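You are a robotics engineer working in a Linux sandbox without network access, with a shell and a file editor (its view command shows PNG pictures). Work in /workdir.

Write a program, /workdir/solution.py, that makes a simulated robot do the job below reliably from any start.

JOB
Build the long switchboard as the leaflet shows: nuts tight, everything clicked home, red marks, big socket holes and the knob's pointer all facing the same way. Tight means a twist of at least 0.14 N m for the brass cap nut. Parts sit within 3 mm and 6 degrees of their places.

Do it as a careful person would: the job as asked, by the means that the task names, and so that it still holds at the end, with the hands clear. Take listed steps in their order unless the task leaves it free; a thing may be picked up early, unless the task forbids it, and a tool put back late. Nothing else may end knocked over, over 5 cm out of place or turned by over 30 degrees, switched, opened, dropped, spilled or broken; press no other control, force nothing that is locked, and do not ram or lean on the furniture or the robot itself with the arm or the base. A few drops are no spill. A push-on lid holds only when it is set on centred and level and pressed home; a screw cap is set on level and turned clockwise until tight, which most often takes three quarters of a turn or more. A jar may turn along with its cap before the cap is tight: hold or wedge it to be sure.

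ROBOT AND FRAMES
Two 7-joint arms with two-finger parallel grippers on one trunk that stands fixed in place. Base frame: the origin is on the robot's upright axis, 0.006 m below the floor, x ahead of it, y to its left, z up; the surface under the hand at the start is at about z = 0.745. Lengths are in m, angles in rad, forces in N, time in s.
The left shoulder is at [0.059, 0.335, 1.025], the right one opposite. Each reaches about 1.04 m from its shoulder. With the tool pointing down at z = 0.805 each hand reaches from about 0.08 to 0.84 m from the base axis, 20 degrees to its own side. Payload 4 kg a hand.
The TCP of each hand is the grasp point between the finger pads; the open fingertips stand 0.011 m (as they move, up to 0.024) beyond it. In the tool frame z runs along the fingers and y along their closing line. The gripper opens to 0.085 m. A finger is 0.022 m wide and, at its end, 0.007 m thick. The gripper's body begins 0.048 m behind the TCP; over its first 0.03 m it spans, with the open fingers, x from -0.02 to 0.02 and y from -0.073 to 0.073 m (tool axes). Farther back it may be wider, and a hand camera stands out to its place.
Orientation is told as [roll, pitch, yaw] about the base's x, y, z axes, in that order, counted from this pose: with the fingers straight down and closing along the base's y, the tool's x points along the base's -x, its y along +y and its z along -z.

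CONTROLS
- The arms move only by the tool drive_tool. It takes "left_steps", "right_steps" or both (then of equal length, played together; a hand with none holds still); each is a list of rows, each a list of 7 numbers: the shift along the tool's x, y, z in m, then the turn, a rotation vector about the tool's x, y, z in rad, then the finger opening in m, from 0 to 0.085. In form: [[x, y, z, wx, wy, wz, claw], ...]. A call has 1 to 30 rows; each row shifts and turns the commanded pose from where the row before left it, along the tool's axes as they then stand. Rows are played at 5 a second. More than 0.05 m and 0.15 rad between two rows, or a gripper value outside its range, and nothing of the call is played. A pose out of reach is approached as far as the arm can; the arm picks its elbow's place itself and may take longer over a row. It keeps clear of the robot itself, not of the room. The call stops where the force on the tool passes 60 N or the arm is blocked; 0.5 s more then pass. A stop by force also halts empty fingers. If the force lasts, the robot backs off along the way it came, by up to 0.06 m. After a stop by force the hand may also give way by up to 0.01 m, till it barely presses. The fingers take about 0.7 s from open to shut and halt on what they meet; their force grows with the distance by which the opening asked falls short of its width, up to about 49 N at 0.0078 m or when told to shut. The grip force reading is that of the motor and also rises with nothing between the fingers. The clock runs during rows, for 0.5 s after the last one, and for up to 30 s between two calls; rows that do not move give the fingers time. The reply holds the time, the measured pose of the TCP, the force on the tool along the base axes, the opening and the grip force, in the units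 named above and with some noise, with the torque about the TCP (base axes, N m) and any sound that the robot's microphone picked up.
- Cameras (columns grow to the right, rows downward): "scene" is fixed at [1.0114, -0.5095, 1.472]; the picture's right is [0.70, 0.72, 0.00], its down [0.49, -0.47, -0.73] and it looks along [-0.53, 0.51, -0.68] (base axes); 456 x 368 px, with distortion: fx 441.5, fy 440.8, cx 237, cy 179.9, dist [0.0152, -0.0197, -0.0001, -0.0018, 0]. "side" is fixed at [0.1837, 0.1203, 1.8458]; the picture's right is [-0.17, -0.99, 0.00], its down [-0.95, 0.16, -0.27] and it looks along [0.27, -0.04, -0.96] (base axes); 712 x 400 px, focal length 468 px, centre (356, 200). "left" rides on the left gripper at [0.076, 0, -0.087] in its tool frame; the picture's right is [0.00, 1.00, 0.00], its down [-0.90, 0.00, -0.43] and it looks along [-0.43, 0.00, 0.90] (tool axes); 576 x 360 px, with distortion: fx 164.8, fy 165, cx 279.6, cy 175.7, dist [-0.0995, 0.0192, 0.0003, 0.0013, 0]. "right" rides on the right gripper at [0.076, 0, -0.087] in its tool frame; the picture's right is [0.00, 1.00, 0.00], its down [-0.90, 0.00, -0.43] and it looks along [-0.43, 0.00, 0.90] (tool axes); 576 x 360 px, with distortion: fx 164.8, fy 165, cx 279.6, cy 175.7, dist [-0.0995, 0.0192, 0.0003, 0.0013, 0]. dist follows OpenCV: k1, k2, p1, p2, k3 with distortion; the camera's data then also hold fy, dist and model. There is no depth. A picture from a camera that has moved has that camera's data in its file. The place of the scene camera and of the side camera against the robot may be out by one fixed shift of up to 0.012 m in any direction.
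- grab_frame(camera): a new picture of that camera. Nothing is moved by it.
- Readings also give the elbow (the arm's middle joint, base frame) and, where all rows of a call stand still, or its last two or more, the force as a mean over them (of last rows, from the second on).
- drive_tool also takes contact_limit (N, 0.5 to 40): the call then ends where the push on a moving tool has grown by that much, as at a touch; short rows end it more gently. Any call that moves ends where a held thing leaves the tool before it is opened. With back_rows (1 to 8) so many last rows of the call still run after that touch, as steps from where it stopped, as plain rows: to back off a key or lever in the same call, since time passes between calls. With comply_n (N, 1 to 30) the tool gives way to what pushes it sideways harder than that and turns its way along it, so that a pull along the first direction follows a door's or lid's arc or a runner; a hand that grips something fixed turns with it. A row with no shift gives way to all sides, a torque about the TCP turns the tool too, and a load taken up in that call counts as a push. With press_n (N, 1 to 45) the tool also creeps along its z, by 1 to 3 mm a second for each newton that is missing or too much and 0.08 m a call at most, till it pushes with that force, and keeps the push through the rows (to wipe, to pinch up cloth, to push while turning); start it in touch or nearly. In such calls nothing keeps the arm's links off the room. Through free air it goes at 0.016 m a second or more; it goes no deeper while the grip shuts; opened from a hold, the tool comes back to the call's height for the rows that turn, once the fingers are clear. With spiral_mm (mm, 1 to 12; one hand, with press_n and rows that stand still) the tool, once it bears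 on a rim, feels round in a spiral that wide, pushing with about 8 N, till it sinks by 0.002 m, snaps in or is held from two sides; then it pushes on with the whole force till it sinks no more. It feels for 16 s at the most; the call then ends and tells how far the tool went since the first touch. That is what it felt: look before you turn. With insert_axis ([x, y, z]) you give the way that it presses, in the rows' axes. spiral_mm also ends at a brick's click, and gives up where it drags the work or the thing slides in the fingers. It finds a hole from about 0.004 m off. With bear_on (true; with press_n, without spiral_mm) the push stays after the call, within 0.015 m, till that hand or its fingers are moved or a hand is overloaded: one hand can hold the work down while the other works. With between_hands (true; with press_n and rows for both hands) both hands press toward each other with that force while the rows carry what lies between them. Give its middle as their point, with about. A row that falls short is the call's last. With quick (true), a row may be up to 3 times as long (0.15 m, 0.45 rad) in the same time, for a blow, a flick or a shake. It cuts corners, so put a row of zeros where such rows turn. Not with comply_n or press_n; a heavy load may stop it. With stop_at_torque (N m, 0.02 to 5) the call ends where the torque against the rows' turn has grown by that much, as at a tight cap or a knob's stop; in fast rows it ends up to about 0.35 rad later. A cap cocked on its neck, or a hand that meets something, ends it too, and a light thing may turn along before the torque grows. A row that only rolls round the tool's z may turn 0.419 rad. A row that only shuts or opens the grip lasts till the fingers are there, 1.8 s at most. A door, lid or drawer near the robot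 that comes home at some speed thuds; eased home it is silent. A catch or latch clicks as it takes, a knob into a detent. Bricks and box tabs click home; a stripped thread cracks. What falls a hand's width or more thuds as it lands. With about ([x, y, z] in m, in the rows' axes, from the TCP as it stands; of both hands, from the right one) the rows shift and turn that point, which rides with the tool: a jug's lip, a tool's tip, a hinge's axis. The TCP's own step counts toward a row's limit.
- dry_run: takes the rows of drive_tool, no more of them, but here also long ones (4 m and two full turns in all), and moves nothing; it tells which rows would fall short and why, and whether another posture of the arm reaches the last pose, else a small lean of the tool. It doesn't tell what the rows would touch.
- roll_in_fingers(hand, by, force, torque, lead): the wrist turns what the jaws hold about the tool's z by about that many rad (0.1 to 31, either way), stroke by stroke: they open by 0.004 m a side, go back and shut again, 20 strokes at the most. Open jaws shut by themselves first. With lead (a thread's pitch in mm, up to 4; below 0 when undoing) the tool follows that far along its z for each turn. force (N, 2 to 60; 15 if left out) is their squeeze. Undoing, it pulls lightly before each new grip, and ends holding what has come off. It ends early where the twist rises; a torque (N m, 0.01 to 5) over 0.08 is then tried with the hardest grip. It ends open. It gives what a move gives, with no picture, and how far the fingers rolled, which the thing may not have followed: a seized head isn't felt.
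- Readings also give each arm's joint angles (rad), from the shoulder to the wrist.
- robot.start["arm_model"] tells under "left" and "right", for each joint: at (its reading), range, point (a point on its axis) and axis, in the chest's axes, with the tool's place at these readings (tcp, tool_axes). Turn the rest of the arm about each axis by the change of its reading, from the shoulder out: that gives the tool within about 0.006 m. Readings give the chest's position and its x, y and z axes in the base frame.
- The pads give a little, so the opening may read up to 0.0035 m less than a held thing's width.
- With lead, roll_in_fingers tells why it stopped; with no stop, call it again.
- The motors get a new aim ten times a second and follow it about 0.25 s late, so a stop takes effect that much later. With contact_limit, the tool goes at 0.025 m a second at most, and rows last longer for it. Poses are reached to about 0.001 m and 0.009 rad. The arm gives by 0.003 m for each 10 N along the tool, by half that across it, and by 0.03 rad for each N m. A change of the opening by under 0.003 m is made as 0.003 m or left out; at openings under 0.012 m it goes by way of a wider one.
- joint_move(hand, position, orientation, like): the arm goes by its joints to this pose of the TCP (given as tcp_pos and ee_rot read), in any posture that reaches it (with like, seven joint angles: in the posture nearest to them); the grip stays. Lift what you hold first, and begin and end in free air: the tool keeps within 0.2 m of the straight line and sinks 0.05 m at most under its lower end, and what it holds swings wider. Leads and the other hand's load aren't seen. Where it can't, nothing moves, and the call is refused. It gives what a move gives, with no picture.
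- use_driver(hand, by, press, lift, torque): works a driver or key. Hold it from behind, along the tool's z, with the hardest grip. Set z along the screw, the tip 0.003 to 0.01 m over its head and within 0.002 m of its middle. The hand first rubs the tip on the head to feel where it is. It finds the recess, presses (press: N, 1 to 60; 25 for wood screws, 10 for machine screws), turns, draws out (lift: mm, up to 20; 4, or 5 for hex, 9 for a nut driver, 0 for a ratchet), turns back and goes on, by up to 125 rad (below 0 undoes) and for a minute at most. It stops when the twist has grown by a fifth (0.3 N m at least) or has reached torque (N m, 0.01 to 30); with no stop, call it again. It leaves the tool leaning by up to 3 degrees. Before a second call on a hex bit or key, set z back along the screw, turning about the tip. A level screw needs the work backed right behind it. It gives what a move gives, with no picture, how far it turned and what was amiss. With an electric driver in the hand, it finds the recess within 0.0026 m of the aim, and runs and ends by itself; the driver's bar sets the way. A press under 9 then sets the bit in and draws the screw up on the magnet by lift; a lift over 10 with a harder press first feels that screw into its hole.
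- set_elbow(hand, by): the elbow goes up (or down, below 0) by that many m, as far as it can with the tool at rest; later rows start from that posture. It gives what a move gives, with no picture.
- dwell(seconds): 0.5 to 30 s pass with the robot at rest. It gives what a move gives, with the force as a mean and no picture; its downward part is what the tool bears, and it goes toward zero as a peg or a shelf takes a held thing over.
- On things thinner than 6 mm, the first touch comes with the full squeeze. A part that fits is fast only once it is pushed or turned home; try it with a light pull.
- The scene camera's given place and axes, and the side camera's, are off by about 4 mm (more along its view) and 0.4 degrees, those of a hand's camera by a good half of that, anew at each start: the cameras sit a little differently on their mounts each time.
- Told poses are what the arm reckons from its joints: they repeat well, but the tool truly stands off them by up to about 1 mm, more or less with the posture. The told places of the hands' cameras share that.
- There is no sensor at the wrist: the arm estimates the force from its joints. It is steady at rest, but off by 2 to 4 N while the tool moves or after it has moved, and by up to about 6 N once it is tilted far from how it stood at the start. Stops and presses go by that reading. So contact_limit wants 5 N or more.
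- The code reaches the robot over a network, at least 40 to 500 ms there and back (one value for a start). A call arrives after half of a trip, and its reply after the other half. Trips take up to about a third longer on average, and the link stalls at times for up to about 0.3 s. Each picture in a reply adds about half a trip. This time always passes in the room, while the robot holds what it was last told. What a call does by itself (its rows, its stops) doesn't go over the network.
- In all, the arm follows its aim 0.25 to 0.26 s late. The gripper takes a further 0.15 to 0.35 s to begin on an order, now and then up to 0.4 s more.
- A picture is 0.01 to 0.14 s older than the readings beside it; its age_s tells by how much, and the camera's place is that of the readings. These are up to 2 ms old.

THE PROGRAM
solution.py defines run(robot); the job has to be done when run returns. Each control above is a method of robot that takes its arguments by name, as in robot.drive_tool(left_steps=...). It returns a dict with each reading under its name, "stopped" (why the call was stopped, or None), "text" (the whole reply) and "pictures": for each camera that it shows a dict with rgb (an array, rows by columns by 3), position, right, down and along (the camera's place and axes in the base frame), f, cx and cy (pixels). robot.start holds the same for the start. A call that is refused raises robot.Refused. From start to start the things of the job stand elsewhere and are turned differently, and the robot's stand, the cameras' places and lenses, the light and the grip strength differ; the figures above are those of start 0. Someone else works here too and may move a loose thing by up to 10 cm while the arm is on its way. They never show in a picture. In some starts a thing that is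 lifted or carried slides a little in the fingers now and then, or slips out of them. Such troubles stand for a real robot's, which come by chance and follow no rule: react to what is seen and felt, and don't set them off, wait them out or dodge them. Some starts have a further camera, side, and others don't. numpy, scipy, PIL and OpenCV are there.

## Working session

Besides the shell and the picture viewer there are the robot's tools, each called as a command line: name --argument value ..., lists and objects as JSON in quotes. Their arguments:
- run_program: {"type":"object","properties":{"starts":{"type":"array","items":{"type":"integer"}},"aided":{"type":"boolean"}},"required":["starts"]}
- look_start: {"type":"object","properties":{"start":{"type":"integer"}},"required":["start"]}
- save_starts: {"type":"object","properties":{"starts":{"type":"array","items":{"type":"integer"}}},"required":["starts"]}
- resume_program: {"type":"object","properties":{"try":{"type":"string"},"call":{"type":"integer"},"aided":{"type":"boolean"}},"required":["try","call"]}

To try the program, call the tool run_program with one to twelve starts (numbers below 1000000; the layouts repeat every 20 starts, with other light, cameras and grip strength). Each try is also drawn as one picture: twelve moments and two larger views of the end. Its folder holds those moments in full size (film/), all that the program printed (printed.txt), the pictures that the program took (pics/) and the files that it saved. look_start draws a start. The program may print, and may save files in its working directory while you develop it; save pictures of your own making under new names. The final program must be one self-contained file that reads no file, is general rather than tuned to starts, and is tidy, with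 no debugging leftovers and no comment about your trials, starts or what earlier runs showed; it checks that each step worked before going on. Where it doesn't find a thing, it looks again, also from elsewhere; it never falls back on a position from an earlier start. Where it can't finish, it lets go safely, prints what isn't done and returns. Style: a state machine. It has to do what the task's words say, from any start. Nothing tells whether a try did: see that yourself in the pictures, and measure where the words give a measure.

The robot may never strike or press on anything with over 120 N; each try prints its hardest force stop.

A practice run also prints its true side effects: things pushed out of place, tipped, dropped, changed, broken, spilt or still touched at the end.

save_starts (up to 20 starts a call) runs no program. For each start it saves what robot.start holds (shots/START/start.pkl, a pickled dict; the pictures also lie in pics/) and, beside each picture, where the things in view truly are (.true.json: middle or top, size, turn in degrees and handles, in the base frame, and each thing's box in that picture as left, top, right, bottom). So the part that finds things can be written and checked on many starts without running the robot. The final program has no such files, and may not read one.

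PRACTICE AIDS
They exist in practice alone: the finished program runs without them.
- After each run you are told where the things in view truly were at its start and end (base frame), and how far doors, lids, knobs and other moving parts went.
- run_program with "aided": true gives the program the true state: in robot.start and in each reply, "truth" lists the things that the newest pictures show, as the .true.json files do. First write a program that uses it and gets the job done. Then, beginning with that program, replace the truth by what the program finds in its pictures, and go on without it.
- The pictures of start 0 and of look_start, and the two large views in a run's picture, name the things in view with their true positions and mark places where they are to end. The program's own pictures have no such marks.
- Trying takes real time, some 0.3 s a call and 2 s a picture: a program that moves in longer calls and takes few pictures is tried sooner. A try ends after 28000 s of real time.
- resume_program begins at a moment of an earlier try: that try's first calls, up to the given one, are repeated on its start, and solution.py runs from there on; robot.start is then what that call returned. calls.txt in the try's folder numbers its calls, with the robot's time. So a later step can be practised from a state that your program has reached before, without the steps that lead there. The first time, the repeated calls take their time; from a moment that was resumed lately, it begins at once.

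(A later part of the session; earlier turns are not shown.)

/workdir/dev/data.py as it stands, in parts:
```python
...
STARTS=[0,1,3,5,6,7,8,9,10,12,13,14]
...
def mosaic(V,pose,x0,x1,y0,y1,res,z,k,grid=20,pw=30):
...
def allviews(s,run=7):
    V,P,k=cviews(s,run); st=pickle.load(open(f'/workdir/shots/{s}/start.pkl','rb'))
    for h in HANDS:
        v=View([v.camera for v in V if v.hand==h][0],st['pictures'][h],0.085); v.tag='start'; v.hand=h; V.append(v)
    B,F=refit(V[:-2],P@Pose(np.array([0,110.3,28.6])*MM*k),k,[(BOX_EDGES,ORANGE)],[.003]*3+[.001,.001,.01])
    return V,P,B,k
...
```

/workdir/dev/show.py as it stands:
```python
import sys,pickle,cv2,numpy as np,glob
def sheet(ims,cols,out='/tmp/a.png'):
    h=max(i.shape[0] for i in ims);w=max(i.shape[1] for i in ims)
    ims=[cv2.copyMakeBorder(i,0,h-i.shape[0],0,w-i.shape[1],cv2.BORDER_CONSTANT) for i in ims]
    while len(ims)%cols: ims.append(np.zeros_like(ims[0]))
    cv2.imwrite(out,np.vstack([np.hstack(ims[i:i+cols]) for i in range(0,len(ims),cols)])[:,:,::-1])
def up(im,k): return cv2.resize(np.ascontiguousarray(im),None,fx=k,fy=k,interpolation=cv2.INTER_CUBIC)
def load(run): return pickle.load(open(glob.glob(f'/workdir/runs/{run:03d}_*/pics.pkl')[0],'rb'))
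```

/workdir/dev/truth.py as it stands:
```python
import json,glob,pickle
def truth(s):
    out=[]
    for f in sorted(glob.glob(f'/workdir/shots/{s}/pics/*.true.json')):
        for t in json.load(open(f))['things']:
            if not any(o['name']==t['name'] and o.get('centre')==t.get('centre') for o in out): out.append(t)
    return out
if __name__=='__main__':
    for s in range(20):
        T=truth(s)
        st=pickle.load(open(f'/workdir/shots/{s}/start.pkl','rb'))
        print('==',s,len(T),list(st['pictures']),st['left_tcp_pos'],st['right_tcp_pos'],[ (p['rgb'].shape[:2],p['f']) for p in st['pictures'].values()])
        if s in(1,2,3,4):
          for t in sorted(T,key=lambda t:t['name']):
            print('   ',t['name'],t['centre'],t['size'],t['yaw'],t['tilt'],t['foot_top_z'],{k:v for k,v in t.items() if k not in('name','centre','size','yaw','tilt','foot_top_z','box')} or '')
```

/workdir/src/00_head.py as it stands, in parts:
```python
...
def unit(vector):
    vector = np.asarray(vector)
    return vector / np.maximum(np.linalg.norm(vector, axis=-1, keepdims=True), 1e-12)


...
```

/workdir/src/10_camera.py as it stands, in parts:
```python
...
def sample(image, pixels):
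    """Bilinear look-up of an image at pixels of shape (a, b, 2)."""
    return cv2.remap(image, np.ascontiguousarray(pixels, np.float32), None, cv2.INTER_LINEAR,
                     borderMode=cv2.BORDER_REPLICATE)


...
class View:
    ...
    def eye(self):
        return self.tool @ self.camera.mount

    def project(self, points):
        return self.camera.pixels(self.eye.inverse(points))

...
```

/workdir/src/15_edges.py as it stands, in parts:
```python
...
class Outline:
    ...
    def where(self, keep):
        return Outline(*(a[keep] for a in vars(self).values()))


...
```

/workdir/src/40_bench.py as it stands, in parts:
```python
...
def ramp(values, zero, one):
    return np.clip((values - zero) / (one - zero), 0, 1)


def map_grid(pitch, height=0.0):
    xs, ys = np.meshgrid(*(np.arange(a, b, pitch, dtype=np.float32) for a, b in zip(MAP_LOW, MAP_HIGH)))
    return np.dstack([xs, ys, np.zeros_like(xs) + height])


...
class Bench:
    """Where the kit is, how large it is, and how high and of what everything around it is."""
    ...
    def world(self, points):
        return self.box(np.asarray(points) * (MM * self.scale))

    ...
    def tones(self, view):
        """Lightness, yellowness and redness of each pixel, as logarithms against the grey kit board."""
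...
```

```bash
cd /workdir; cat src/35_shapes.py src/40_bench.py; cat dev/data.py
```

```text
# ---------------------------------------------------------------------------
# The loose parts: origin in the middle of the top face, y toward the mark; sizes in mm before scaling
# ---------------------------------------------------------------------------

WHITE, SHADE, DARK, BRASS, RED = range(5)


def spread_directions(count):
    """Unit vectors spread evenly over the sphere."""
    height = 1 - (2 * np.arange(count) + 1) / count
    angle = np.arange(count) * np.pi * (3 - np.sqrt(5))
    return np.column_stack([*(np.sqrt(1 - height ** 2) * [np.cos(angle), np.sin(angle)]), height])


def midpoints(length, pitch):
    """Evenly spaced fractions of a length, at most a pitch apart."""
    count = int(length / pitch) + 1
    return (np.arange(count) + 0.5) / count


class Prism:
    """A convex solid of one paint: a polygon drawn out from a top to a bottom height."""

    def __init__(self, polygon, top, bottom, paint):
        self.polygon, self.top, self.bottom, self.paint = polygon, top, bottom, paint
        self.sides = np.roll(polygon, -1, 0) - polygon
        self.normals = np.vstack([unit(np.cross(self.sides, Z)), Z, -Z])
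        self.offsets = np.r_[np.sum(self.normals[:-2] * polygon, 1), top, -bottom]
        self.corners = np.vstack([polygon + Z * top, polygon + Z * bottom])

    def skin(self, pitch):
        """Rows of point, normal, paint and area."""
        low, size = self.polygon.min(0), np.ptp(self.polygon, axis=0)
        grid = low + size * np.array([(a, b, 0) for a in midpoints(size[0], pitch) for b in midpoints(size[1], pitch)])
        lid = grid[(grid @ self.normals[:-2].T < self.offsets[:-2]).all(1)]
        faces = [(lid + Z * z, normal, size[0] * size[1] / len(grid)) for z, normal in ((self.top, Z), (self.bottom, -Z))]
        height = self.top - self.bottom
        for start, side, normal in zip(self.polygon, self.sides, self.normals):
            length = np.linalg.norm(side)
            points = [start + side * a + Z * (self.bottom + height * b)
                      for a in midpoints(length, pitch) for b in midpoints(height, pitch)]
            faces.append((points, normal, length * height / len(points)))
        return np.array([[*p, *normal, self.paint, area] for points, normal, area in faces for p in points])

    def edges(self, pitch):
        """Rows of point, the normals of the two faces that meet there, and length."""
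        lines, walls = [], self.normals[:-2]
        for start, side, wall, before in zip(self.polygon, self.sides, walls, np.roll(walls, 1, 0)):
            lines.append((start + Z * self.top, side, Z, wall))
            if self.top - self.bottom > 0.5:
                lines.append((start + Z * self.bottom, side, -Z, wall))
                lines.append((start + Z * self.bottom, Z * (self.top - self.bottom), before, wall))
        return np.array([[*(start + way * t), *a, *b, np.linalg.norm(way) / len(fractions)]
                         for start, way, a, b in lines
                         for fractions in [midpoints(np.linalg.norm(way), pitch)] for t in fractions])

    def hides(self, points, direction):
        """Which rays from these points along one direction run through the solid."""
        rate = self.normals @ direction + 1e-9
        crossing = (self.offsets[:, None] - self.normals @ points.T) / rate[:, None]
        return np.maximum(crossing[rate < 0].max(0), 0) + 0.05 < crossing[rate > 0].min(0)


def block(width, length, top, bottom, paint=WHITE, at=(0, 0)):
    square = np.array([[-1, -1, 0], [1, -1, 0], [1, 1, 0], [-1, 1, 0]]) / 2
    return Prism(square * [width, length, 0] + [*at, 0], top, bottom, paint)


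def disc(diameter, top, bottom, paint=WHITE, at=(0, 0)):
    return Prism(ring(20 if diameter > 10 else 8) * diameter / 2 + [*at, 0], top, bottom, paint)


def module(width, *rest):
    return [block(width, 55, 0, -FLANGE), *rest]


FLANGE = 4.3
SOLIDS = dict(
    switch=module(21.9, block(11.3, 33.7, -FLANGE, -14.5), block(13, 26, 1.8, 0), block(9, 4.5, 2.8, 2.6, RED, (0, 10)),
                  block(10, 2, -14.5, -20.8), *(block(6, 6, -14.5, -20.8, BRASS, (0, y)) for y in (-9.5, 9.5))),
    lamp=module(21.9, block(14.2, 21, -FLANGE, -20.8), block(13, 21, 2.8, 0, RED)),
    holder=module(21.9, block(15.6, 31.6, -FLANGE, -20.8), block(10, 25.5, 0.2, 0, DARK)),
    socket=module(44.2, block(31, 34, -FLANGE, -14.5), block(26, 28, -14.5, -20.8), disc(7, 0.2, 0, DARK, (0, 11.5)),
                  *(disc(5, 0.2, 0, DARK, (side * x, y)) for x, y in ((9, -1.7), (8.2, -10.5)) for side in (-1, 1))),
    fan=module(44.2, block(35.7, 29, -FLANGE, -20.8, DARK), disc(5.8, 12.6, 0)),
    knob=[disc(26, 0, -15.7)],
    nut=[disc(18.8, -1.7, -12.3, BRASS), disc(13, 0, -13.7, BRASS)],
    carrier=[block(13.7, 31.4, 0, -13, DARK), block(9.3, 25, -13, -27.6),
             *(block(9.7, 4.5, -16.5, -25, BRASS, (0, y)) for y in (-8.7, 8.7))])


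# ---------------------------------------------------------------------------
# The bench: maps of all that stands fast, in the frame of the box's rim and in mm before scaling
# ---------------------------------------------------------------------------

TABLE, BOARD, TIMBER, PLATE, OTHER = range(5)
TABLE_TOP, BOARD_TOP = -57.5, -45.5
PLATE_ON_BATTENS = np.array([0, -110, -28])
MAP_LOW, MAP_HIGH = np.array([-660, -340]), np.array([660, 330])
FIXTURES = (
    [((-423, 423), (-188, 64), BOARD_TOP, BOARD), ((-175.5, 175.5), (-37, 37), 0, TIMBER)]
    + [((-407, -201), (y - 2.5, y + 2.5), -28, TIMBER) for y in (21.3, -21.7, -83.5, -126)]
    + [((201, 413), (y - 2.5, y + 2.5), -28, TIMBER) for y in (21.3, -21.7)]
    + [((x - 2.5, x + 2.5), (-97, -66), -30, TIMBER) for x in (217.5, 234)]
    + [((x - 5, x + 5), (-140, -80), -31, TIMBER) for x in (-118, 118)]
    + [((152 * a, 186 * a), (13 * b, 47 * b), -33, TIMBER) for a in (-1, 1) for b in (-1, 1)]
    + [((x - 3, x + 3), (-3, 3), 13.5, TIMBER) for x in (-STUD_X, STUD_X)])
LEAFLET_SIZE, LEAFLET_SLOPE = np.array([440, 200, 285]), 1.8


def ramp(values, zero, one):
    return np.clip((values - zero) / (one - zero), 0, 1)


def map_grid(pitch, height=0.0):
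    xs, ys = np.meshgrid(*(np.arange(a, b, pitch, dtype=np.float32) for a, b in zip(MAP_LOW, MAP_HIGH)))
    return np.dstack([xs, ys, np.zeros_like(xs) + height])


def look_up(chart, points):
    """The values of a map with 1 mm cells under these points."""
    cells = np.clip(np.rint(points[..., :2] - MAP_LOW).astype(np.int32), 0, MAP_HIGH - MAP_LOW - 1)
    return chart[cells[..., 1], cells[..., 0]]


class Bench:
    """Where the kit is, how large it is, and how high and of what everything around it is."""

    def __init__(self, box, scale):
        self.box, self.scale = box, scale
        self.height = np.full((MAP_HIGH - MAP_LOW)[::-1], TABLE_TOP, np.float32)
        self.surface = np.full(self.height.shape, TABLE, np.uint8)
        for fixture in FIXTURES:
            self.add(*fixture)

    def world(self, points):
        return self.box(np.asarray(points) * (MM * self.scale))

    def local(self, points):
        return self.box.inverse(points) / (MM * self.scale)

    def pose(self, x, y, z):
        return Pose(self.world([x, y, z]), self.box.R)

    def add(self, xs, ys, top, surface):
        low, high = np.rint(np.sort([xs, ys]).T - MAP_LOW).astype(int)
        area = np.s_[low[1]:high[1] + 1, low[0]:high[0] + 1]
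        self.surface[area][self.height[area] < top] = surface
        self.height[area] = np.maximum(self.height[area], top)

    def tones(self, view):
        """Lightness, yellowness and redness of each pixel, as logarithms against the grey kit board."""
        logs = np.log(view.rgb.astype(np.float32) + 8)
        spots = map_grid(6, BOARD_TOP)[self.surface[::6, ::6] == BOARD]
        pixels = view.project(self.world(spots))
        pixels = pixels[view.shows(pixels)]
        if len(pixels) > 300 and len(view.camera.greys) < 20:
            view.camera.greys.append(np.median(sample(logs, pixels[:, None])[:, 0], 0))
        red, green, blue = np.moveaxis(logs - np.median(view.camera.greys, 0).astype(np.float32), 2, 0)
        return green, (red + green) / 2 - blue - 0.04, red - green

    def chart_surroundings(self, views):
        """Add the table's front edge and the leaflet, both found as ground that no view shows as wood."""
        grid = map_grid(4, TABLE_TOP)
        ground = self.world(grid)
        warmth = np.full(grid.shape[:2], np.nan, np.float32)
        for view in views:
            pixels = view.project(ground)
            seen = (sample(view.clear, pixels) > 0) & (unit(view.eye.p - ground)[..., 2] > 0.4)
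            _, yellow, red = self.tones(view)
            warmth = np.fmax(warmth, np.where(seen, sample(cv2.blur(yellow + red, (3, 3)), pixels), np.nan))
        wood = np.nan_to_num(ramp(warmth / np.nanmedian(warmth[self.surface[::4, ::4] == TABLE]), 0.5, 0.8), nan=1)
        self.surface[:4 * np.argmax(wood.mean(1) > 0.8)] = OTHER

        def front_edge(degrees):
            turned = grid @ spin(Z, degrees).T
            band = cv2.blur(sample(wood, (turned[..., :2] - MAP_LOW) / 4), (101, 3))
            step = (np.roll(band, 2, 0) - np.roll(band, -2, 0)) * (turned[..., 1] > 80) * (turned[..., 1] < 280)
            return step.max(), degrees, turned.reshape(-1, 3)[step.argmax()]

        _, degrees, middle = max(map(front_edge, range(-30, 31)))
        across, behind, _ = np.moveaxis((map_grid(1) - middle) @ spin(Z, degrees), 2, 0)
        under = (np.abs(across) < LEAFLET_SIZE[0] / 2) & (behind > 0) & (behind < LEAFLET_SIZE[1])
        self.height[under] = TABLE_TOP + np.minimum(3 + behind[under] * LEAFLET_SLOPE, LEAFLET_SIZE[2])
        self.surface[under] = OTHER

    def backdrop(self, view):
        """The kind of surface that each pixel would show if no loose part lay about."""
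        eye, rays = self.local(view.eye.p), view.camera.ray_grid @ (self.box.R.T @ view.eye.R).T
        slope = (rays[..., :2] / np.minimum(rays[..., 2:], -0.02)).astype(np.float32)
        kinds = np.zeros(slope.shape[:2], np.uint8)
        for level in np.r_[np.arange(TABLE_TOP, 10, 4), np.arange(12, eye[2] - 10, 12)]:
            cells = slope * np.float32(level - eye[2]) + np.float32(eye[:2] - MAP_LOW)
            met = cv2.remap(self.height, cells, None, cv2.INTER_NEAREST, borderValue=TABLE_TOP) >= level
            kinds[met] = cv2.remap(self.surface, cells, None, cv2.INTER_NEAREST, borderValue=OTHER)[met]
        return cv2.resize(kinds, view.camera.shape[::-1], interpolation=cv2.INTER_NEAREST)

    def evidence(self, view):
        """For each pixel and each paint, from -100 (surely not that paint) to 100 (surely that paint)."""
        if view.evidence is None:
            light, yellow, red = self.tones(view)
            behind = self.backdrop(view)
            board, timber, other = (cv2.dilate((behind == kind).astype(np.uint8), np.ones((7, 7))) > 0
                                    for kind in (BOARD, TIMBER, OTHER))
            grey = ramp(np.abs(yellow), 0.3, 0.16) * ramp(np.abs(red), 0.25, 0.13)
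            plain = (grey * (behind == BOARD) * view.clear * ramp(np.abs(light + 0.1), 0.5, 0.35))[::4, ::4]
            level = cv2.GaussianBlur(plain * light[::4, ::4], (0, 0), 5) / (cv2.GaussianBlur(plain, (0, 0), 5) + 0.01)
            light = light - cv2.resize(level, light.shape[::-1])
            table = yellow[(behind == TABLE) & (view.clear > 0)]
            wood = np.where(timber, 0.7, np.where(behind == TABLE, np.median(table) if table.size > 500 else 0.5, 0.3))
            bright = ramp(light, 0.12, 0.35)
            white = np.where(board | other, bright, ramp(light, -0.3, 0.05)) * grey * 2 - 1
            shade = np.where(board | other, (1 + bright) / 2, 1) * ramp(light, -1.3, -0.7) * grey * 2 - 1
            dark = ramp(light, -0.15, -0.5) * (1 + ramp(np.abs(yellow), 0.45, 0.25)) - 1
            brass = np.maximum(ramp(yellow - wood, 0.05, 0.25) + ramp(yellow - wood, -0.1, 0.1), ramp(light, 0.5, 0.8)) - 1
            paints = np.dstack([white, shade, dark, brass, ramp(red - 0.4 * np.abs(yellow), 0.1, 0.3) * 2 - 1])
            paints[other] = np.minimum(paints[other], 0)
            view.evidence = (paints * 100 * view.unmasked(1)[..., None]).astype(np.int8)
        return view.evidence


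import os
os.environ.setdefault('OPENBLAS_NUM_THREADS','1')
import glob,pickle,sys,time
open('/tmp/sol_%d.py'%os.getpid(),'w').write(''.join(open(f).read() for f in sorted(glob.glob('/workdir/src/*.py'))))
sys.path.insert(0,'/tmp'); sys.dont_write_bytecode=True
S=__import__('sol_%d'%os.getpid()); sys.modules['sol']=S
globals().update({k:v for k,v in vars(S).items() if not k.startswith('__')})
from show import sheet,up
from truth import truth
np.set_printoptions(precision=2,suppress=True,linewidth=200)
STARTS=[0,1,3,5,6,7,8,9,10,12,13,14]
def start_tool(st,h):
    return Pose(st[h+'_tcp_pos'],Rotation.from_euler('xyz',st[h+'_ee_rot']).as_matrix()@np.diag([-1.,1,-1]))
def cameras(s):
    st=pickle.load(open(f'/workdir/shots/{s}/start.pkl','rb'))
    return {h:Camera(st['pictures'][h],start_tool(st,h)) for h in HANDS}
def views(s,run=7,cams=None):
    cams=cams or cameras(s); out=[]
    for p in pickle.load(open(f'/workdir/runs/{run:03d}_start{s}/pics.pkl','rb')):
        if 'pic' in p:
            v=View(cams[p['cam']],p['pic'],p['widths'][p['cam']]); v.tag=p['tag']; v.hand=p['cam']; v.truth=p['truth']; v.poses=p['poses']; out.append(v)
    return out,cams
def true_plate(s):
    t=[t for t in truth(s) if 'plate' in t['name']][0]
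    return Pose(np.array(t['centre'])+[0,0,0.0015],spin(Z,t['yaw'])),t['size'][0]/0.354
def ortho(v,pose,x0,x1,y0,y1,res,z=0,k=1,grid=10,gain=1):
    xs=np.arange(x0,x1,res);ys=np.arange(y1,y0,-res)
    G=np.stack([*np.meshgrid(xs,ys),np.full((len(ys),len(xs)),z)],-1)*MM*k
    im=cv2.remap(v.rgb,v.project(pose(G)).astype(np.float32),None,cv2.INTER_CUBIC)
    if gain!=1: im=np.clip(im*float(gain),0,255).astype(np.uint8)
    if grid:
        for x in np.arange(np.ceil(x0/grid)*grid,x1,grid):
            cv2.putText(im,'%d'%x,(int((x-x0)/res)-10,12),0,0.38,(0,255,0),1)
            for y in np.arange(np.ceil(y0/grid)*grid,y1,grid):
                cv2.circle(im,(int(round((x-x0)/res)),int(round((y1-y)/res))),1,(0,255,0),-1)
        for y in np.arange(np.ceil(y0/grid)*grid,y1,grid): cv2.putText(im,'%d'%y,(0,int((y1-y)/res)+4),0,0.38,(0,255,0),1)
    return im
def cviews(s,run=7):
    P,k,m=pickle.load(open('/workdir/dev/cal.pkl','rb'))[s]
    cams=cameras(s)
    for h in HANDS: cams[h].mount=Pose(*m[h])
    return views(s,run,cams)[0],Pose(*P),k
def mosaic(V,pose,x0,x1,y0,y1,res,z,k,grid=20,pw=30):
    xs=np.arange(x0,x1,res);ys=np.arange(y1,y0,-res)
    G=pose(np.stack([*np.meshgrid(xs,ys),np.full((len(ys),len(xs)),z)],-1)*MM*k); acc=0;ws=1e-30
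    for v in V:
        px=v.project(G); w=(sample(v.clear,px)*unit(v.eye.p-G)[...,2]**pw)[...,None]
        acc=acc+w*sample(v.rgb,px); ws=ws+w
    im=(acc/ws).astype(np.uint8)
    for x in np.arange(np.ceil(x0/grid)*grid,x1,grid):
        cv2.putText(im,'%d'%x,(int((x-x0)/res)-12,12),0,0.33,(0,255,0),1)
        for y in np.arange(np.ceil(y0/grid)*grid,y1,grid): cv2.circle(im,(int(round((x-x0)/res)),int(round((y1-y)/res))),1,(0,255,0),-1)
    for y in np.arange(np.ceil(y0/grid)*grid,y1,grid): cv2.putText(im,'%d'%y,(0,int((y1-y)/res)+4),0,0.38,(0,255,0),1)
    return im
def allviews(s,run=7):
    V,P,k=cviews(s,run); st=pickle.load(open(f'/workdir/shots/{s}/start.pkl','rb'))
    for h in HANDS:
        v=View([v.camera for v in V if v.hand==h][0],st['pictures'][h],0.085); v.tag='start'; v.hand=h; V.append(v)
    B,F=refit(V[:-2],P@Pose(np.array([0,110.3,28.6])*MM*k),k,[(BOX_EDGES,ORANGE)],[.003]*3+[.001,.001,.01])
    return V,P,B,k
def scene(s):
    V,P,B,k=allviews(s); b=Bench(B,k); b.chart_surroundings(V); return V,b
```

```bash
cd /workdir; cat dev/x2.py dev/e5.py dev/e6.py dev/e7.py dev/e9.py dev/show.py dev/truth.py dev/lg.sh; ls runs; ls start0/pics; df -h /workdir | tail -1
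```

```text
import pickle,time,os,traceback
np.set_printoptions(precision=2,suppress=True,linewidth=200)
def log(*a): print(*a,file=open('log.txt','a'))
PICS=[]
def snap(arm,tag=''):
    r=arm.rig.robot.grab_frame(camera=arm.name); v=View(arm.camera,r['pictures'][arm.name],arm.width); v.truth=r.get('truth')
    PICS.append(dict(tag=tag,cam=arm.name,pic=r['pictures'][arm.name],truth=r.get('truth'),poses=None,widths={arm.name:arm.width}))
    return v
def brief(arm):
    r=arm.rig.readings;h=arm.name
    std={'text','pictures','truth','chest position','chest axes','stops so far'}
    o='left' if h=='right' else 'right'
    return {k.replace(h+'_',''):(v[:70] if k=='stopped' else v) for k,v in r.items() if not k.startswith('stopped in') and 'tcp_pos' not in k and 'ee_rot' not in k and k not in std and not k.startswith(o) and 'joint' not in k and 'elbow' not in k and v is not None}
def six(P): return np.r_[P.p*1e3,np.degrees(turn_vector(P.R))]
def dump(name,rig,**kw):
    pickle.dump(dict(mounts=[(a.camera.mount.p,a.camera.mount.R) for a in rig.arms],**{k:(v.p,v.R) if isinstance(v,Pose) else v for k,v in kw.items()}),open(name,'wb'))
def restore(robot,s,name):
    now=robot.start
    class R0: start=pickle.load(open(f'/workdir/shots/{s}/start.pkl','rb'))
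    rig=Rig(R0); rig.robot=robot; rig.call('dwell',seconds=0.5)
    d=pickle.load(open(name,'rb'))
    for a,m in zip(rig.arms,d.pop('mounts')): a.camera.mount=Pose(*m); a.aim=a.pose
    return rig,{k:Pose(*v) if isinstance(v,tuple) else v for k,v in d.items()}
def cam_at(P,u,v,z,yaw,tilt=np.eye(3)):
    R=P.R@spin(Z,90)@pointing_down(yaw)@tilt
    return Pose(P(np.array([u,v,z]))-R@CAMERA_ON_TOOL,R)
def run(robot):
    try: main(robot)
    except Exception: log(traceback.format_exc())
    finally: pickle.dump(PICS,open('pics.pkl','wb'))
_call=Rig.call
def _logged(self,control,**kw):
    r=_call(self,control,**kw)
    with open('calls.log','a') as f:
        for a in self.arms:
            rows=kw.get(a.name+'_steps')
            if rows or kw.get('hand')==a.name:
                aim=a.aim
                for row in rows or []: aim=aim@Pose(row[:3],turn(row[3:6]))
                print(control[:5],a.name[0],len(rows or []),{k:v for k,v in kw.items() if 'steps' not in k and v},a.pose.p*1e3,'err',six(aim.inverse@a.pose).round(1),brief(a),a.reading('joint angles'),file=f)
    return r
Rig.call=_logged
def main(robot):
    rig=Rig(robot); L,R=rig.arms
    V=[View(a.camera,robot.start['pictures'][a.name],0.085) for a in rig.arms]
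    P=next(g for g in (spot_plate(v,0.77) for v in V) if g)
    rig.go({L:[cam_at(P,-.25,.03,.28,180)],R:[cam_at(P,.25,.03,.28,180)]},quick=True)
    V+=[snap(L,'high'),snap(R,'high')]
    P,k,F=calibrate(V,P,1,PLATE_RIM,(10,10,6,4,2)); log(six(P),k,F.share)
    V=V[2:]
    for a,o,sg,y0 in((L,R,-1,270),(R,L,1,90)):
        rig.go({o:[cam_at(P,-sg*.4,0,.25,180)],a:[cam_at(P,sg*.16,.06,.17,y0)]},quick=True); V.append(snap(a,'cal'))
        a.go(cam_at(P,sg*.02,.1,.17,y0)); V.append(snap(a,'cal'))
        a.go(cam_at(P,sg*.1,.08,.2,180,spin(X,sg*30)),quick=True); V.append(snap(a,'cal'))
        a.go(cam_at(P,-sg*.13,.04,.18,360-y0),quick=True); V.append(snap(a,'cal'))
        a.go(cam_at(P,sg*.3,0,.2,180),quick=True)
    P,k,F=calibrate(V,P,k,PLATE_RIM,(7,7,4,2))
    P,k,F=calibrate(V,P,k,PLATE_EDGES,(2,1.5,1.5)); log(six(P),k,F.share,F.error)
    B0=P@Pose(np.array([0,110.3,29])*MM*k); sp=[.003]*3+[.001,.001,.01]
    for a in rig.arms:
        own=[v for v in V if v.camera is a.camera]
        B,F=refit(own,B0,k,[(BOX_EDGES,ORANGE)],sp); log('box',a.name,six(P.inverse@B)/k,F.share,F.error)
        Q,F=refit(own,P,k,[(PLATE_EDGES,BLUE)],sp); log('plate',a.name,six(P.inverse@Q),F.share,F.error)
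    a=R
    G=Q@Pose([0,0,fingertip(0.077)-0.009],pointing_down(180))
    log({k:v for k,v in robot.dry_run(right_steps=a.rows([G.shifted(Z*.05),G],.3,1.0)).items()})
    log({k:v for k,v in robot.dry_run(right_steps=a.rows([G.shifted(Z*.05),G.shifted(X*.4+Z*.1),G],.3,1.0)).items()})
    a.go(G.shifted(Z*0.05),quick=True); v=snap(a,'pre')
    Q2,F=refit([v],Q,k,[(PLATE_EDGES,BLUE)],sp); log('local',six(Q.inverse@Q2),F.share)
    G=Q2@Q.inverse@G
    a.settle(G.shifted(Z*.015)); log('err',six(G.shifted(Z*.015).inverse@a.pose))
    log(a.feel(G),brief(a)); a.grip(0); log(brief(a))
    a.go(G.shifted(Z*0.08)); v=snap(a,'held')
    H0=G.inverse@Q2
    W,F=refit([v],v.tool@H0,k,[(PLATE_EDGES,BLUE)],[.002]*3+[.03,.03,.02]); H=v.tool.inverse@W
    log('inhand',six(H0.inverse@H),F.share,F.error)
    T=B@Pose([0,0,3*MM*k])@H.inverse
    a.go(T.shifted(Z*.04)); a.settle(T.shifted(Z*.017)); log('err',six(T.shifted(Z*.017).inverse@a.pose),brief(a)); snap(a,'above')
    log(a.feel(T.shifted(-Z*.003)),brief(a),six(T.inverse@a.pose)); v=snap(a,'down')
    a.grip(0.085); a.go(T.shifted(Z*0.07)); V2=[snap(a,'after')]
    a.go(cam_at(P,.17,.11,.17,90)); V2.append(snap(a,'after'))
    W,F=refit(V2,B@Pose([0,0,3*MM*k]),k,[(PLATE_EDGES,BLUE)],[.004]*3+[.03,.03,.02]); log('seated',six(B.inverse@W),F.share)
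    dump('state.pkl',rig,P=P,k=k,B=B,W=W)
def main(robot):
    rig,d=restore(robot,2,'/workdir/runs/008_start2/state.pkl'); L,a=rig.arms; k=d['k']; W=d['W']; P=d['P']
    C=a.pose
    def step(v,n=1,rest=1,w=(0,0,0)):
        nonlocal C
        row=[*(np.array(v)*MM/n),*np.radians(w)/n,a.opening]
        a.drive([row]*n+a.rest(rest)); C=C@Pose(np.array(v)*MM,turn(np.radians(w))); log(v,w,six(C.inverse@a.pose))
    for v in [(0,0,0),(0,0,5),(0,0,5),(0,0,0),(0,0,5),(.3,0,0),(.3,0,0),(.3,0,0),(.3,0,0),(-.3,0,0),(-.3,0,0),(-.3,0,0),(-.3,0,0),(0,0,-10),(0,0,10),(0,.3,0),(0,.3,0),(0,.3,0),(0,.3,0),(0,-.3,0),(0,-.3,0),(0,-.3,0),(0,-.3,0),(0,0,-10),(0,0,10),(0,10,0),(0,0,3),(0,0,3),(0,-10,-6),(0,0,3),(0,0,3)]: step(v)
    rig.call('dwell',seconds=3); log('dwell',six(C.inverse@a.pose))
    N=Pose([0.669,-0.278,0.742+0.0005]); R=P.R@pointing_down(180)
    G=Pose(N.p+Z*(fingertip(.018)+.003),R)
    a.opening=0.04; a.go(a.pose.shifted(Z*.03),G.shifted(Z*.08)); snap(a,'nut'); a.go(G.shifted(Z*.02)); a.feel(G); a.grip(0); log(brief(a)); snap(a,'nut')
    a.go(G.shifted(Z*.11)); snap(a,'nutheld')
    T=Pose(W(X*163*MM*k)+G.p-N.p,R)
    a.go(T.shifted(Z*.04)); a.go(T.shifted(Z*.02)); v=snap(a,'nutabove')
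    W2,F=refit([v],W,k,[(PLATE_EDGES,BLUE)],[.002]*3+[.002,.002,.005]); log('local',(W2(X*.163)-W(X*.163))*1e3,F.share)
    T=Pose(W2(X*163*MM*k)+G.p-N.p,R)
    log(a.feel(T.shifted(-Z*.002)),six(T.inverse@a.pose),brief(a)); snap(a,'nuttouch')
    a.drive(a.rest(5),press_n=6); log('press',six(T.inverse@a.pose),brief(a))
    for i in range(3):
        r=rig.call('roll_in_fingers',hand='right',by=20,force=15,torque=0.2,lead=1.0); log('roll',six(T.inverse@a.pose),brief(a),r['text'][:300]); snap(a,'rolled')
    a.go(a.pose.shifted(Z*.05)); snap(a,'after')
def main(robot):
    rig,d=restore(robot,2,'/workdir/runs/008_start2/state.pkl'); L,R_=rig.arms; k=d['k']; W=d['W']; P=d['P']
    def tr(name,near):
        t=min((t for t in rig.readings['truth'] if name in t['name']),key=lambda t:np.linalg.norm(np.array(t['centre'])-near),default=None)
        return t and (W.inverse(np.array(t['centre']))*1e3,t['yaw'],t['tilt'])
    def fit(a,name,top,yaw,u,hy,depth=4,w=0.056,seat=5,off=0):
        nonlocal W
        log('=====',name,off)
        N=Pose(top,spin(Z,yaw)).shifted(-Z*.0015); H=Pose([0,0,fingertip(w)-depth*MM],pointing_down(hy)); G=N@H
        a.opening=w+0.018; a.go(a.pose.shifted(Z*.03),Pose([*G.p[:2],0.9],G.R),quick=True); a.go(G.shifted(Z*.025)); log(a.feel(G),six(G.inverse@a.pose)); a.grip(0); log(brief(a)); assert a.width>.01
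        T=W@Pose(np.array([u+off,0,seat-1.5])*MM*k)@H
        a.go(Pose([*G.p[:2],0.89],G.R),T.shifted(Z*.06),T.shifted(Z*.035)); v=snap(a,name+' above')
        W,F=refit([v],W,k,[(PLATE_EDGES,BLUE)],[.002]*3+[.002,.002,.005]); T=W@Pose(np.array([u+off,0,seat-1.5])*MM*k)@H
        a.go(T.shifted(Z*.02)); log(tr(name,T.p),u*k)
        log('feel',a.feel(T.shifted(-Z*.002)),six(T.inverse@a.pose),brief(a),tr(name,T.p)); snap(a,name+' touch')
        if (T.inverse@a.pose).p[2]<-.005:
            a.drive(a.rest(5),press_n=10,spiral_mm=3); log('spiral',six(T.inverse@a.pose),brief(a),tr(name,T.p))
        for f in (10,18,26,34,44):
            a.drive(a.rest(5),press_n=f); log('press',f,six(T.inverse@a.pose),brief(a),tr(name,T.p))
        a.grip(w+.012); a.go(a.pose.shifted(Z*.05)); log(tr(name,T.p)); snap(a,name+' done')
    fit(R_,'socket',[0.571,-0.26,0.7777],-85.7,56.25,180)
    fit(R_,'fan speed module',[0.524,-0.417,0.7755],-108,123.75,180)
    fit(R_,'knob',[0.483,-0.318,0.7705],-9,123.75,180,depth=11,w=0.026,seat=21)
    R_.go(cam_at(P,.4,0,.25,180),quick=True)
    fit(L,'switch',[0.531,0.257,0.7777],-85.7,-67.5,0)
    fit(L,'switch',[0.523,0.366,0.7777],-85.7,-90,0,off=1.5)
    fit(L,'holder',[0.348,0.34,0.7755],-65,-135,0)
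    L.go(cam_at(P,-.4,0,.25,180),quick=True)
    a=R_; T=Pose(W(X*163*MM*k)+Z*(fingertip(.018)+.003),P.R@pointing_down(180))
    a.opening=0.03; a.go(T.shifted(Z*.08),quick=True); a.go(T.shifted(Z*.02)); snap(a,'nut'); a.feel(T); a.grip(0)
    dump('state.pkl',rig,P=P,k=k,W=W)
    for i in range(30):
        r=a.drive([[0,0,0,0,0,np.radians(2 if i<20 else 6),0]]+a.rest(1)); log(six(T.inverse@a.pose)[5].round(1),a.reading('torque')[2],tr('nut',T.p)[1],{k:v for k,v in brief(a).items() if k not in('time_s','ft_force','torque','grip_width','grip_force')})
    a.grip(0.03); log(brief(a)); a.go(T.shifted(Z*.08))
def main(robot):
    rig,d=restore(robot,2,'/workdir/runs/014_start2/state.pkl'); L,R_=rig.arms; k=d['k']; W=d['W']; P=d['P']
    def tr(name,near):
        t=min((t for t in rig.readings['truth'] if name in t['name']),key=lambda t:np.linalg.norm(np.array(t['centre'])-near),default=None)
        return t and (t['foot_top_z'],t['yaw'],t['tilt'])
    def st(a,tag,name,T): log(tag,'%.1f'%((a.pose.p[2]-fingertip(a.width)-W.p[2])*1e3),a.reading('ft_force')[2],a.width,rig.readings.get('heard',''),tr(name,T.p))
    def pull(a,name,u,z,w,hy):
        T=W@Pose([u*MM*k,0,z*MM+fingertip(w)],pointing_down(hy)); a.opening=w+.012
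        a.go(T.shifted(Z*.04)); snap(a); a.feel(T); a.grip(0)
        for i in range(3): a.drive([[0,0,-.0013,0,0,0,0]]+a.rest(2)); st(a,'pull '+name,name,T)
        a.drive([[0,0,.004,0,0,0,0]]); a.grip(w+.012); a.go(T.shifted(Z*.04))
    def push(a,name,u,z,w,hy):
        T=W@Pose([u*MM*k,0,z*MM+fingertip(w)],pointing_down(hy)); a.grip(w)
        a.go(T.shifted(Z*.03)); snap(a); a.feel(T.shifted(-Z*.005))
        for f in (8,16,24,32,40,45): a.drive(a.rest(5),press_n=f); st(a,'push %s %d'%(name,f),name,T)
        a.go(T.shifted(Z*.04))
    push(R_,'knob',123.75,22,0.0,180); pull(R_,'knob',123.75,11,.026,180)
    R_.go(cam_at(P,.4,0,.25,180),quick=True)
    pull(L,'switch',-90,.5,.056,0); push(L,'switch',-67.5,5,.036,0); pull(L,'holder',-135,0.5,.056,0); push(L,'holder',-135,5,.036,0); pull(L,'holder',-135,0.5,.056,0)
    L.go(cam_at(P,-.4,0,.25,180),quick=True)
    R_.opening=.085;R_.go(cam_at(P,.17,-.09,.13,90),quick=True); snap(R_)
import sys,pickle,cv2,numpy as np,glob
def sheet(ims,cols,out='/tmp/a.png'):
    h=max(i.shape[0] for i in ims);w=max(i.shape[1] for i in ims)
    ims=[cv2.copyMakeBorder(i,0,h-i.shape[0],0,w-i.shape[1],cv2.BORDER_CONSTANT) for i in ims]
    while len(ims)%cols: ims.append(np.zeros_like(ims[0]))
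    cv2.imwrite(out,np.vstack([np.hstack(ims[i:i+cols]) for i in range(0,len(ims),cols)])[:,:,::-1])
def up(im,k): return cv2.resize(np.ascontiguousarray(im),None,fx=k,fy=k,interpolation=cv2.INTER_CUBIC)
def load(run): return pickle.load(open(glob.glob(f'/workdir/runs/{run:03d}_*/pics.pkl')[0],'rb'))
import json,glob,pickle
def truth(s):
    out=[]
    for f in sorted(glob.glob(f'/workdir/shots/{s}/pics/*.true.json')):
        for t in json.load(open(f))['things']:
            if not any(o['name']==t['name'] and o.get('centre')==t.get('centre') for o in out): out.append(t)
    return out
if __name__=='__main__':
    for s in range(20):
        T=truth(s)
        st=pickle.load(open(f'/workdir/shots/{s}/start.pkl','rb'))
        print('==',s,len(T),list(st['pictures']),st['left_tcp_pos'],st['right_tcp_pos'],[ (p['rgb'].shape[:2],p['f']) for p in st['pictures'].values()])
        if s in(1,2,3,4):
          for t in sorted(T,key=lambda t:t['name']):
            print('   ',t['name'],t['centre'],t['size'],t['yaw'],t['tilt'],t['foot_top_z'],{k:v for k,v in t.items() if k not in('name','centre','size','yaw','tilt','foot_top_z','box')} or '')
sed -e "s/'ft_force': \[[^]]*\], //; s/'torque': \[[^]]*\], //; s/array//g; s/  */ /g; s/'grip_force': [0-9.]*//; s/'time_s': //; s/'grip_width'://; s/'mean force': //; s/[(),]//g; s/'stopped': 'stopped in row [0-9]* [a-z]* hand: the force on the tool changed[^']*'/TOUCH/" $1
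002_start3
003_start0
004_start0
005_start0
006_start19
006_start3
007_start0
007_start1
007_start10
007_start12
007_start13
007_start14
007_start3
007_start5
007_start6
007_start7
007_start8
007_start9
008_start18
008_start2
009_start2
010_start2
011_start2
012_start2
013_start2
014_start2
015_start2
016_start2
000_left.json
000_left.png
000_right.json
000_right.png
000_scene.json
000_scene.png
000_side.json
000_side.png
/dev/vda        252G  2.1G   80G   3% /
```

View /workdir/start0/pics/000_scene.png

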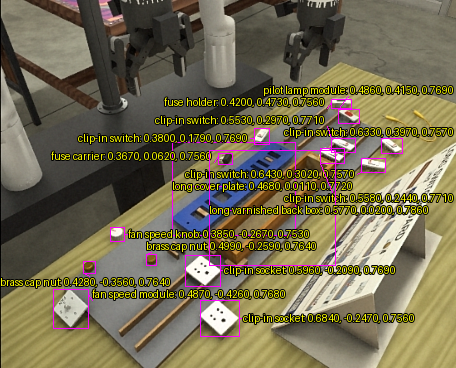

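```bash
cd /workdir/dev; python - <<'E'
from data import *
ims=[]
for s in STARTS[:6]:
    V,P,B,k=allviews(s); b=Bench(B,k); self=b
    grid = map_grid(4, TABLE_TOP)
    ground = self.world(grid)
    warmth = np.full(grid.shape[:2], np.nan, np.float32)
    for view in V:
        pixels = view.project(ground)
        seen = (sample(view.clear, pixels) > 0) & (unit(view.eye.p - ground)[..., 2] > 0.4)
        _, yellow, red = self.tones(view)
        warmth = np.fmax(warmth, np.where(seen, sample(cv2.blur(yellow + red, (3, 3)), pixels), np.nan))
    med=np.nanmedian(warmth[self.surface[::4, ::4] == TABLE]); print(s,med)
    wood = np.nan_to_num(ramp(warmth / med, 0.5, 0.8), nan=1)
    im=np.dstack([wood*255]*3).astype(np.uint8); im[np.isnan(warmth)]=(0,0,255)
    ims.append(up(im[::-1],2))
    ims.append(mosaic(V,B,-660,660,-340,330,2,TABLE_TOP,k,grid=100,pw=6))
sheet(ims,2)
E
```

```text
0 0.6001828
1 0.5975498
3 0.7578401
5 0.6089027
6 0.54562354
7 0.8145914
```

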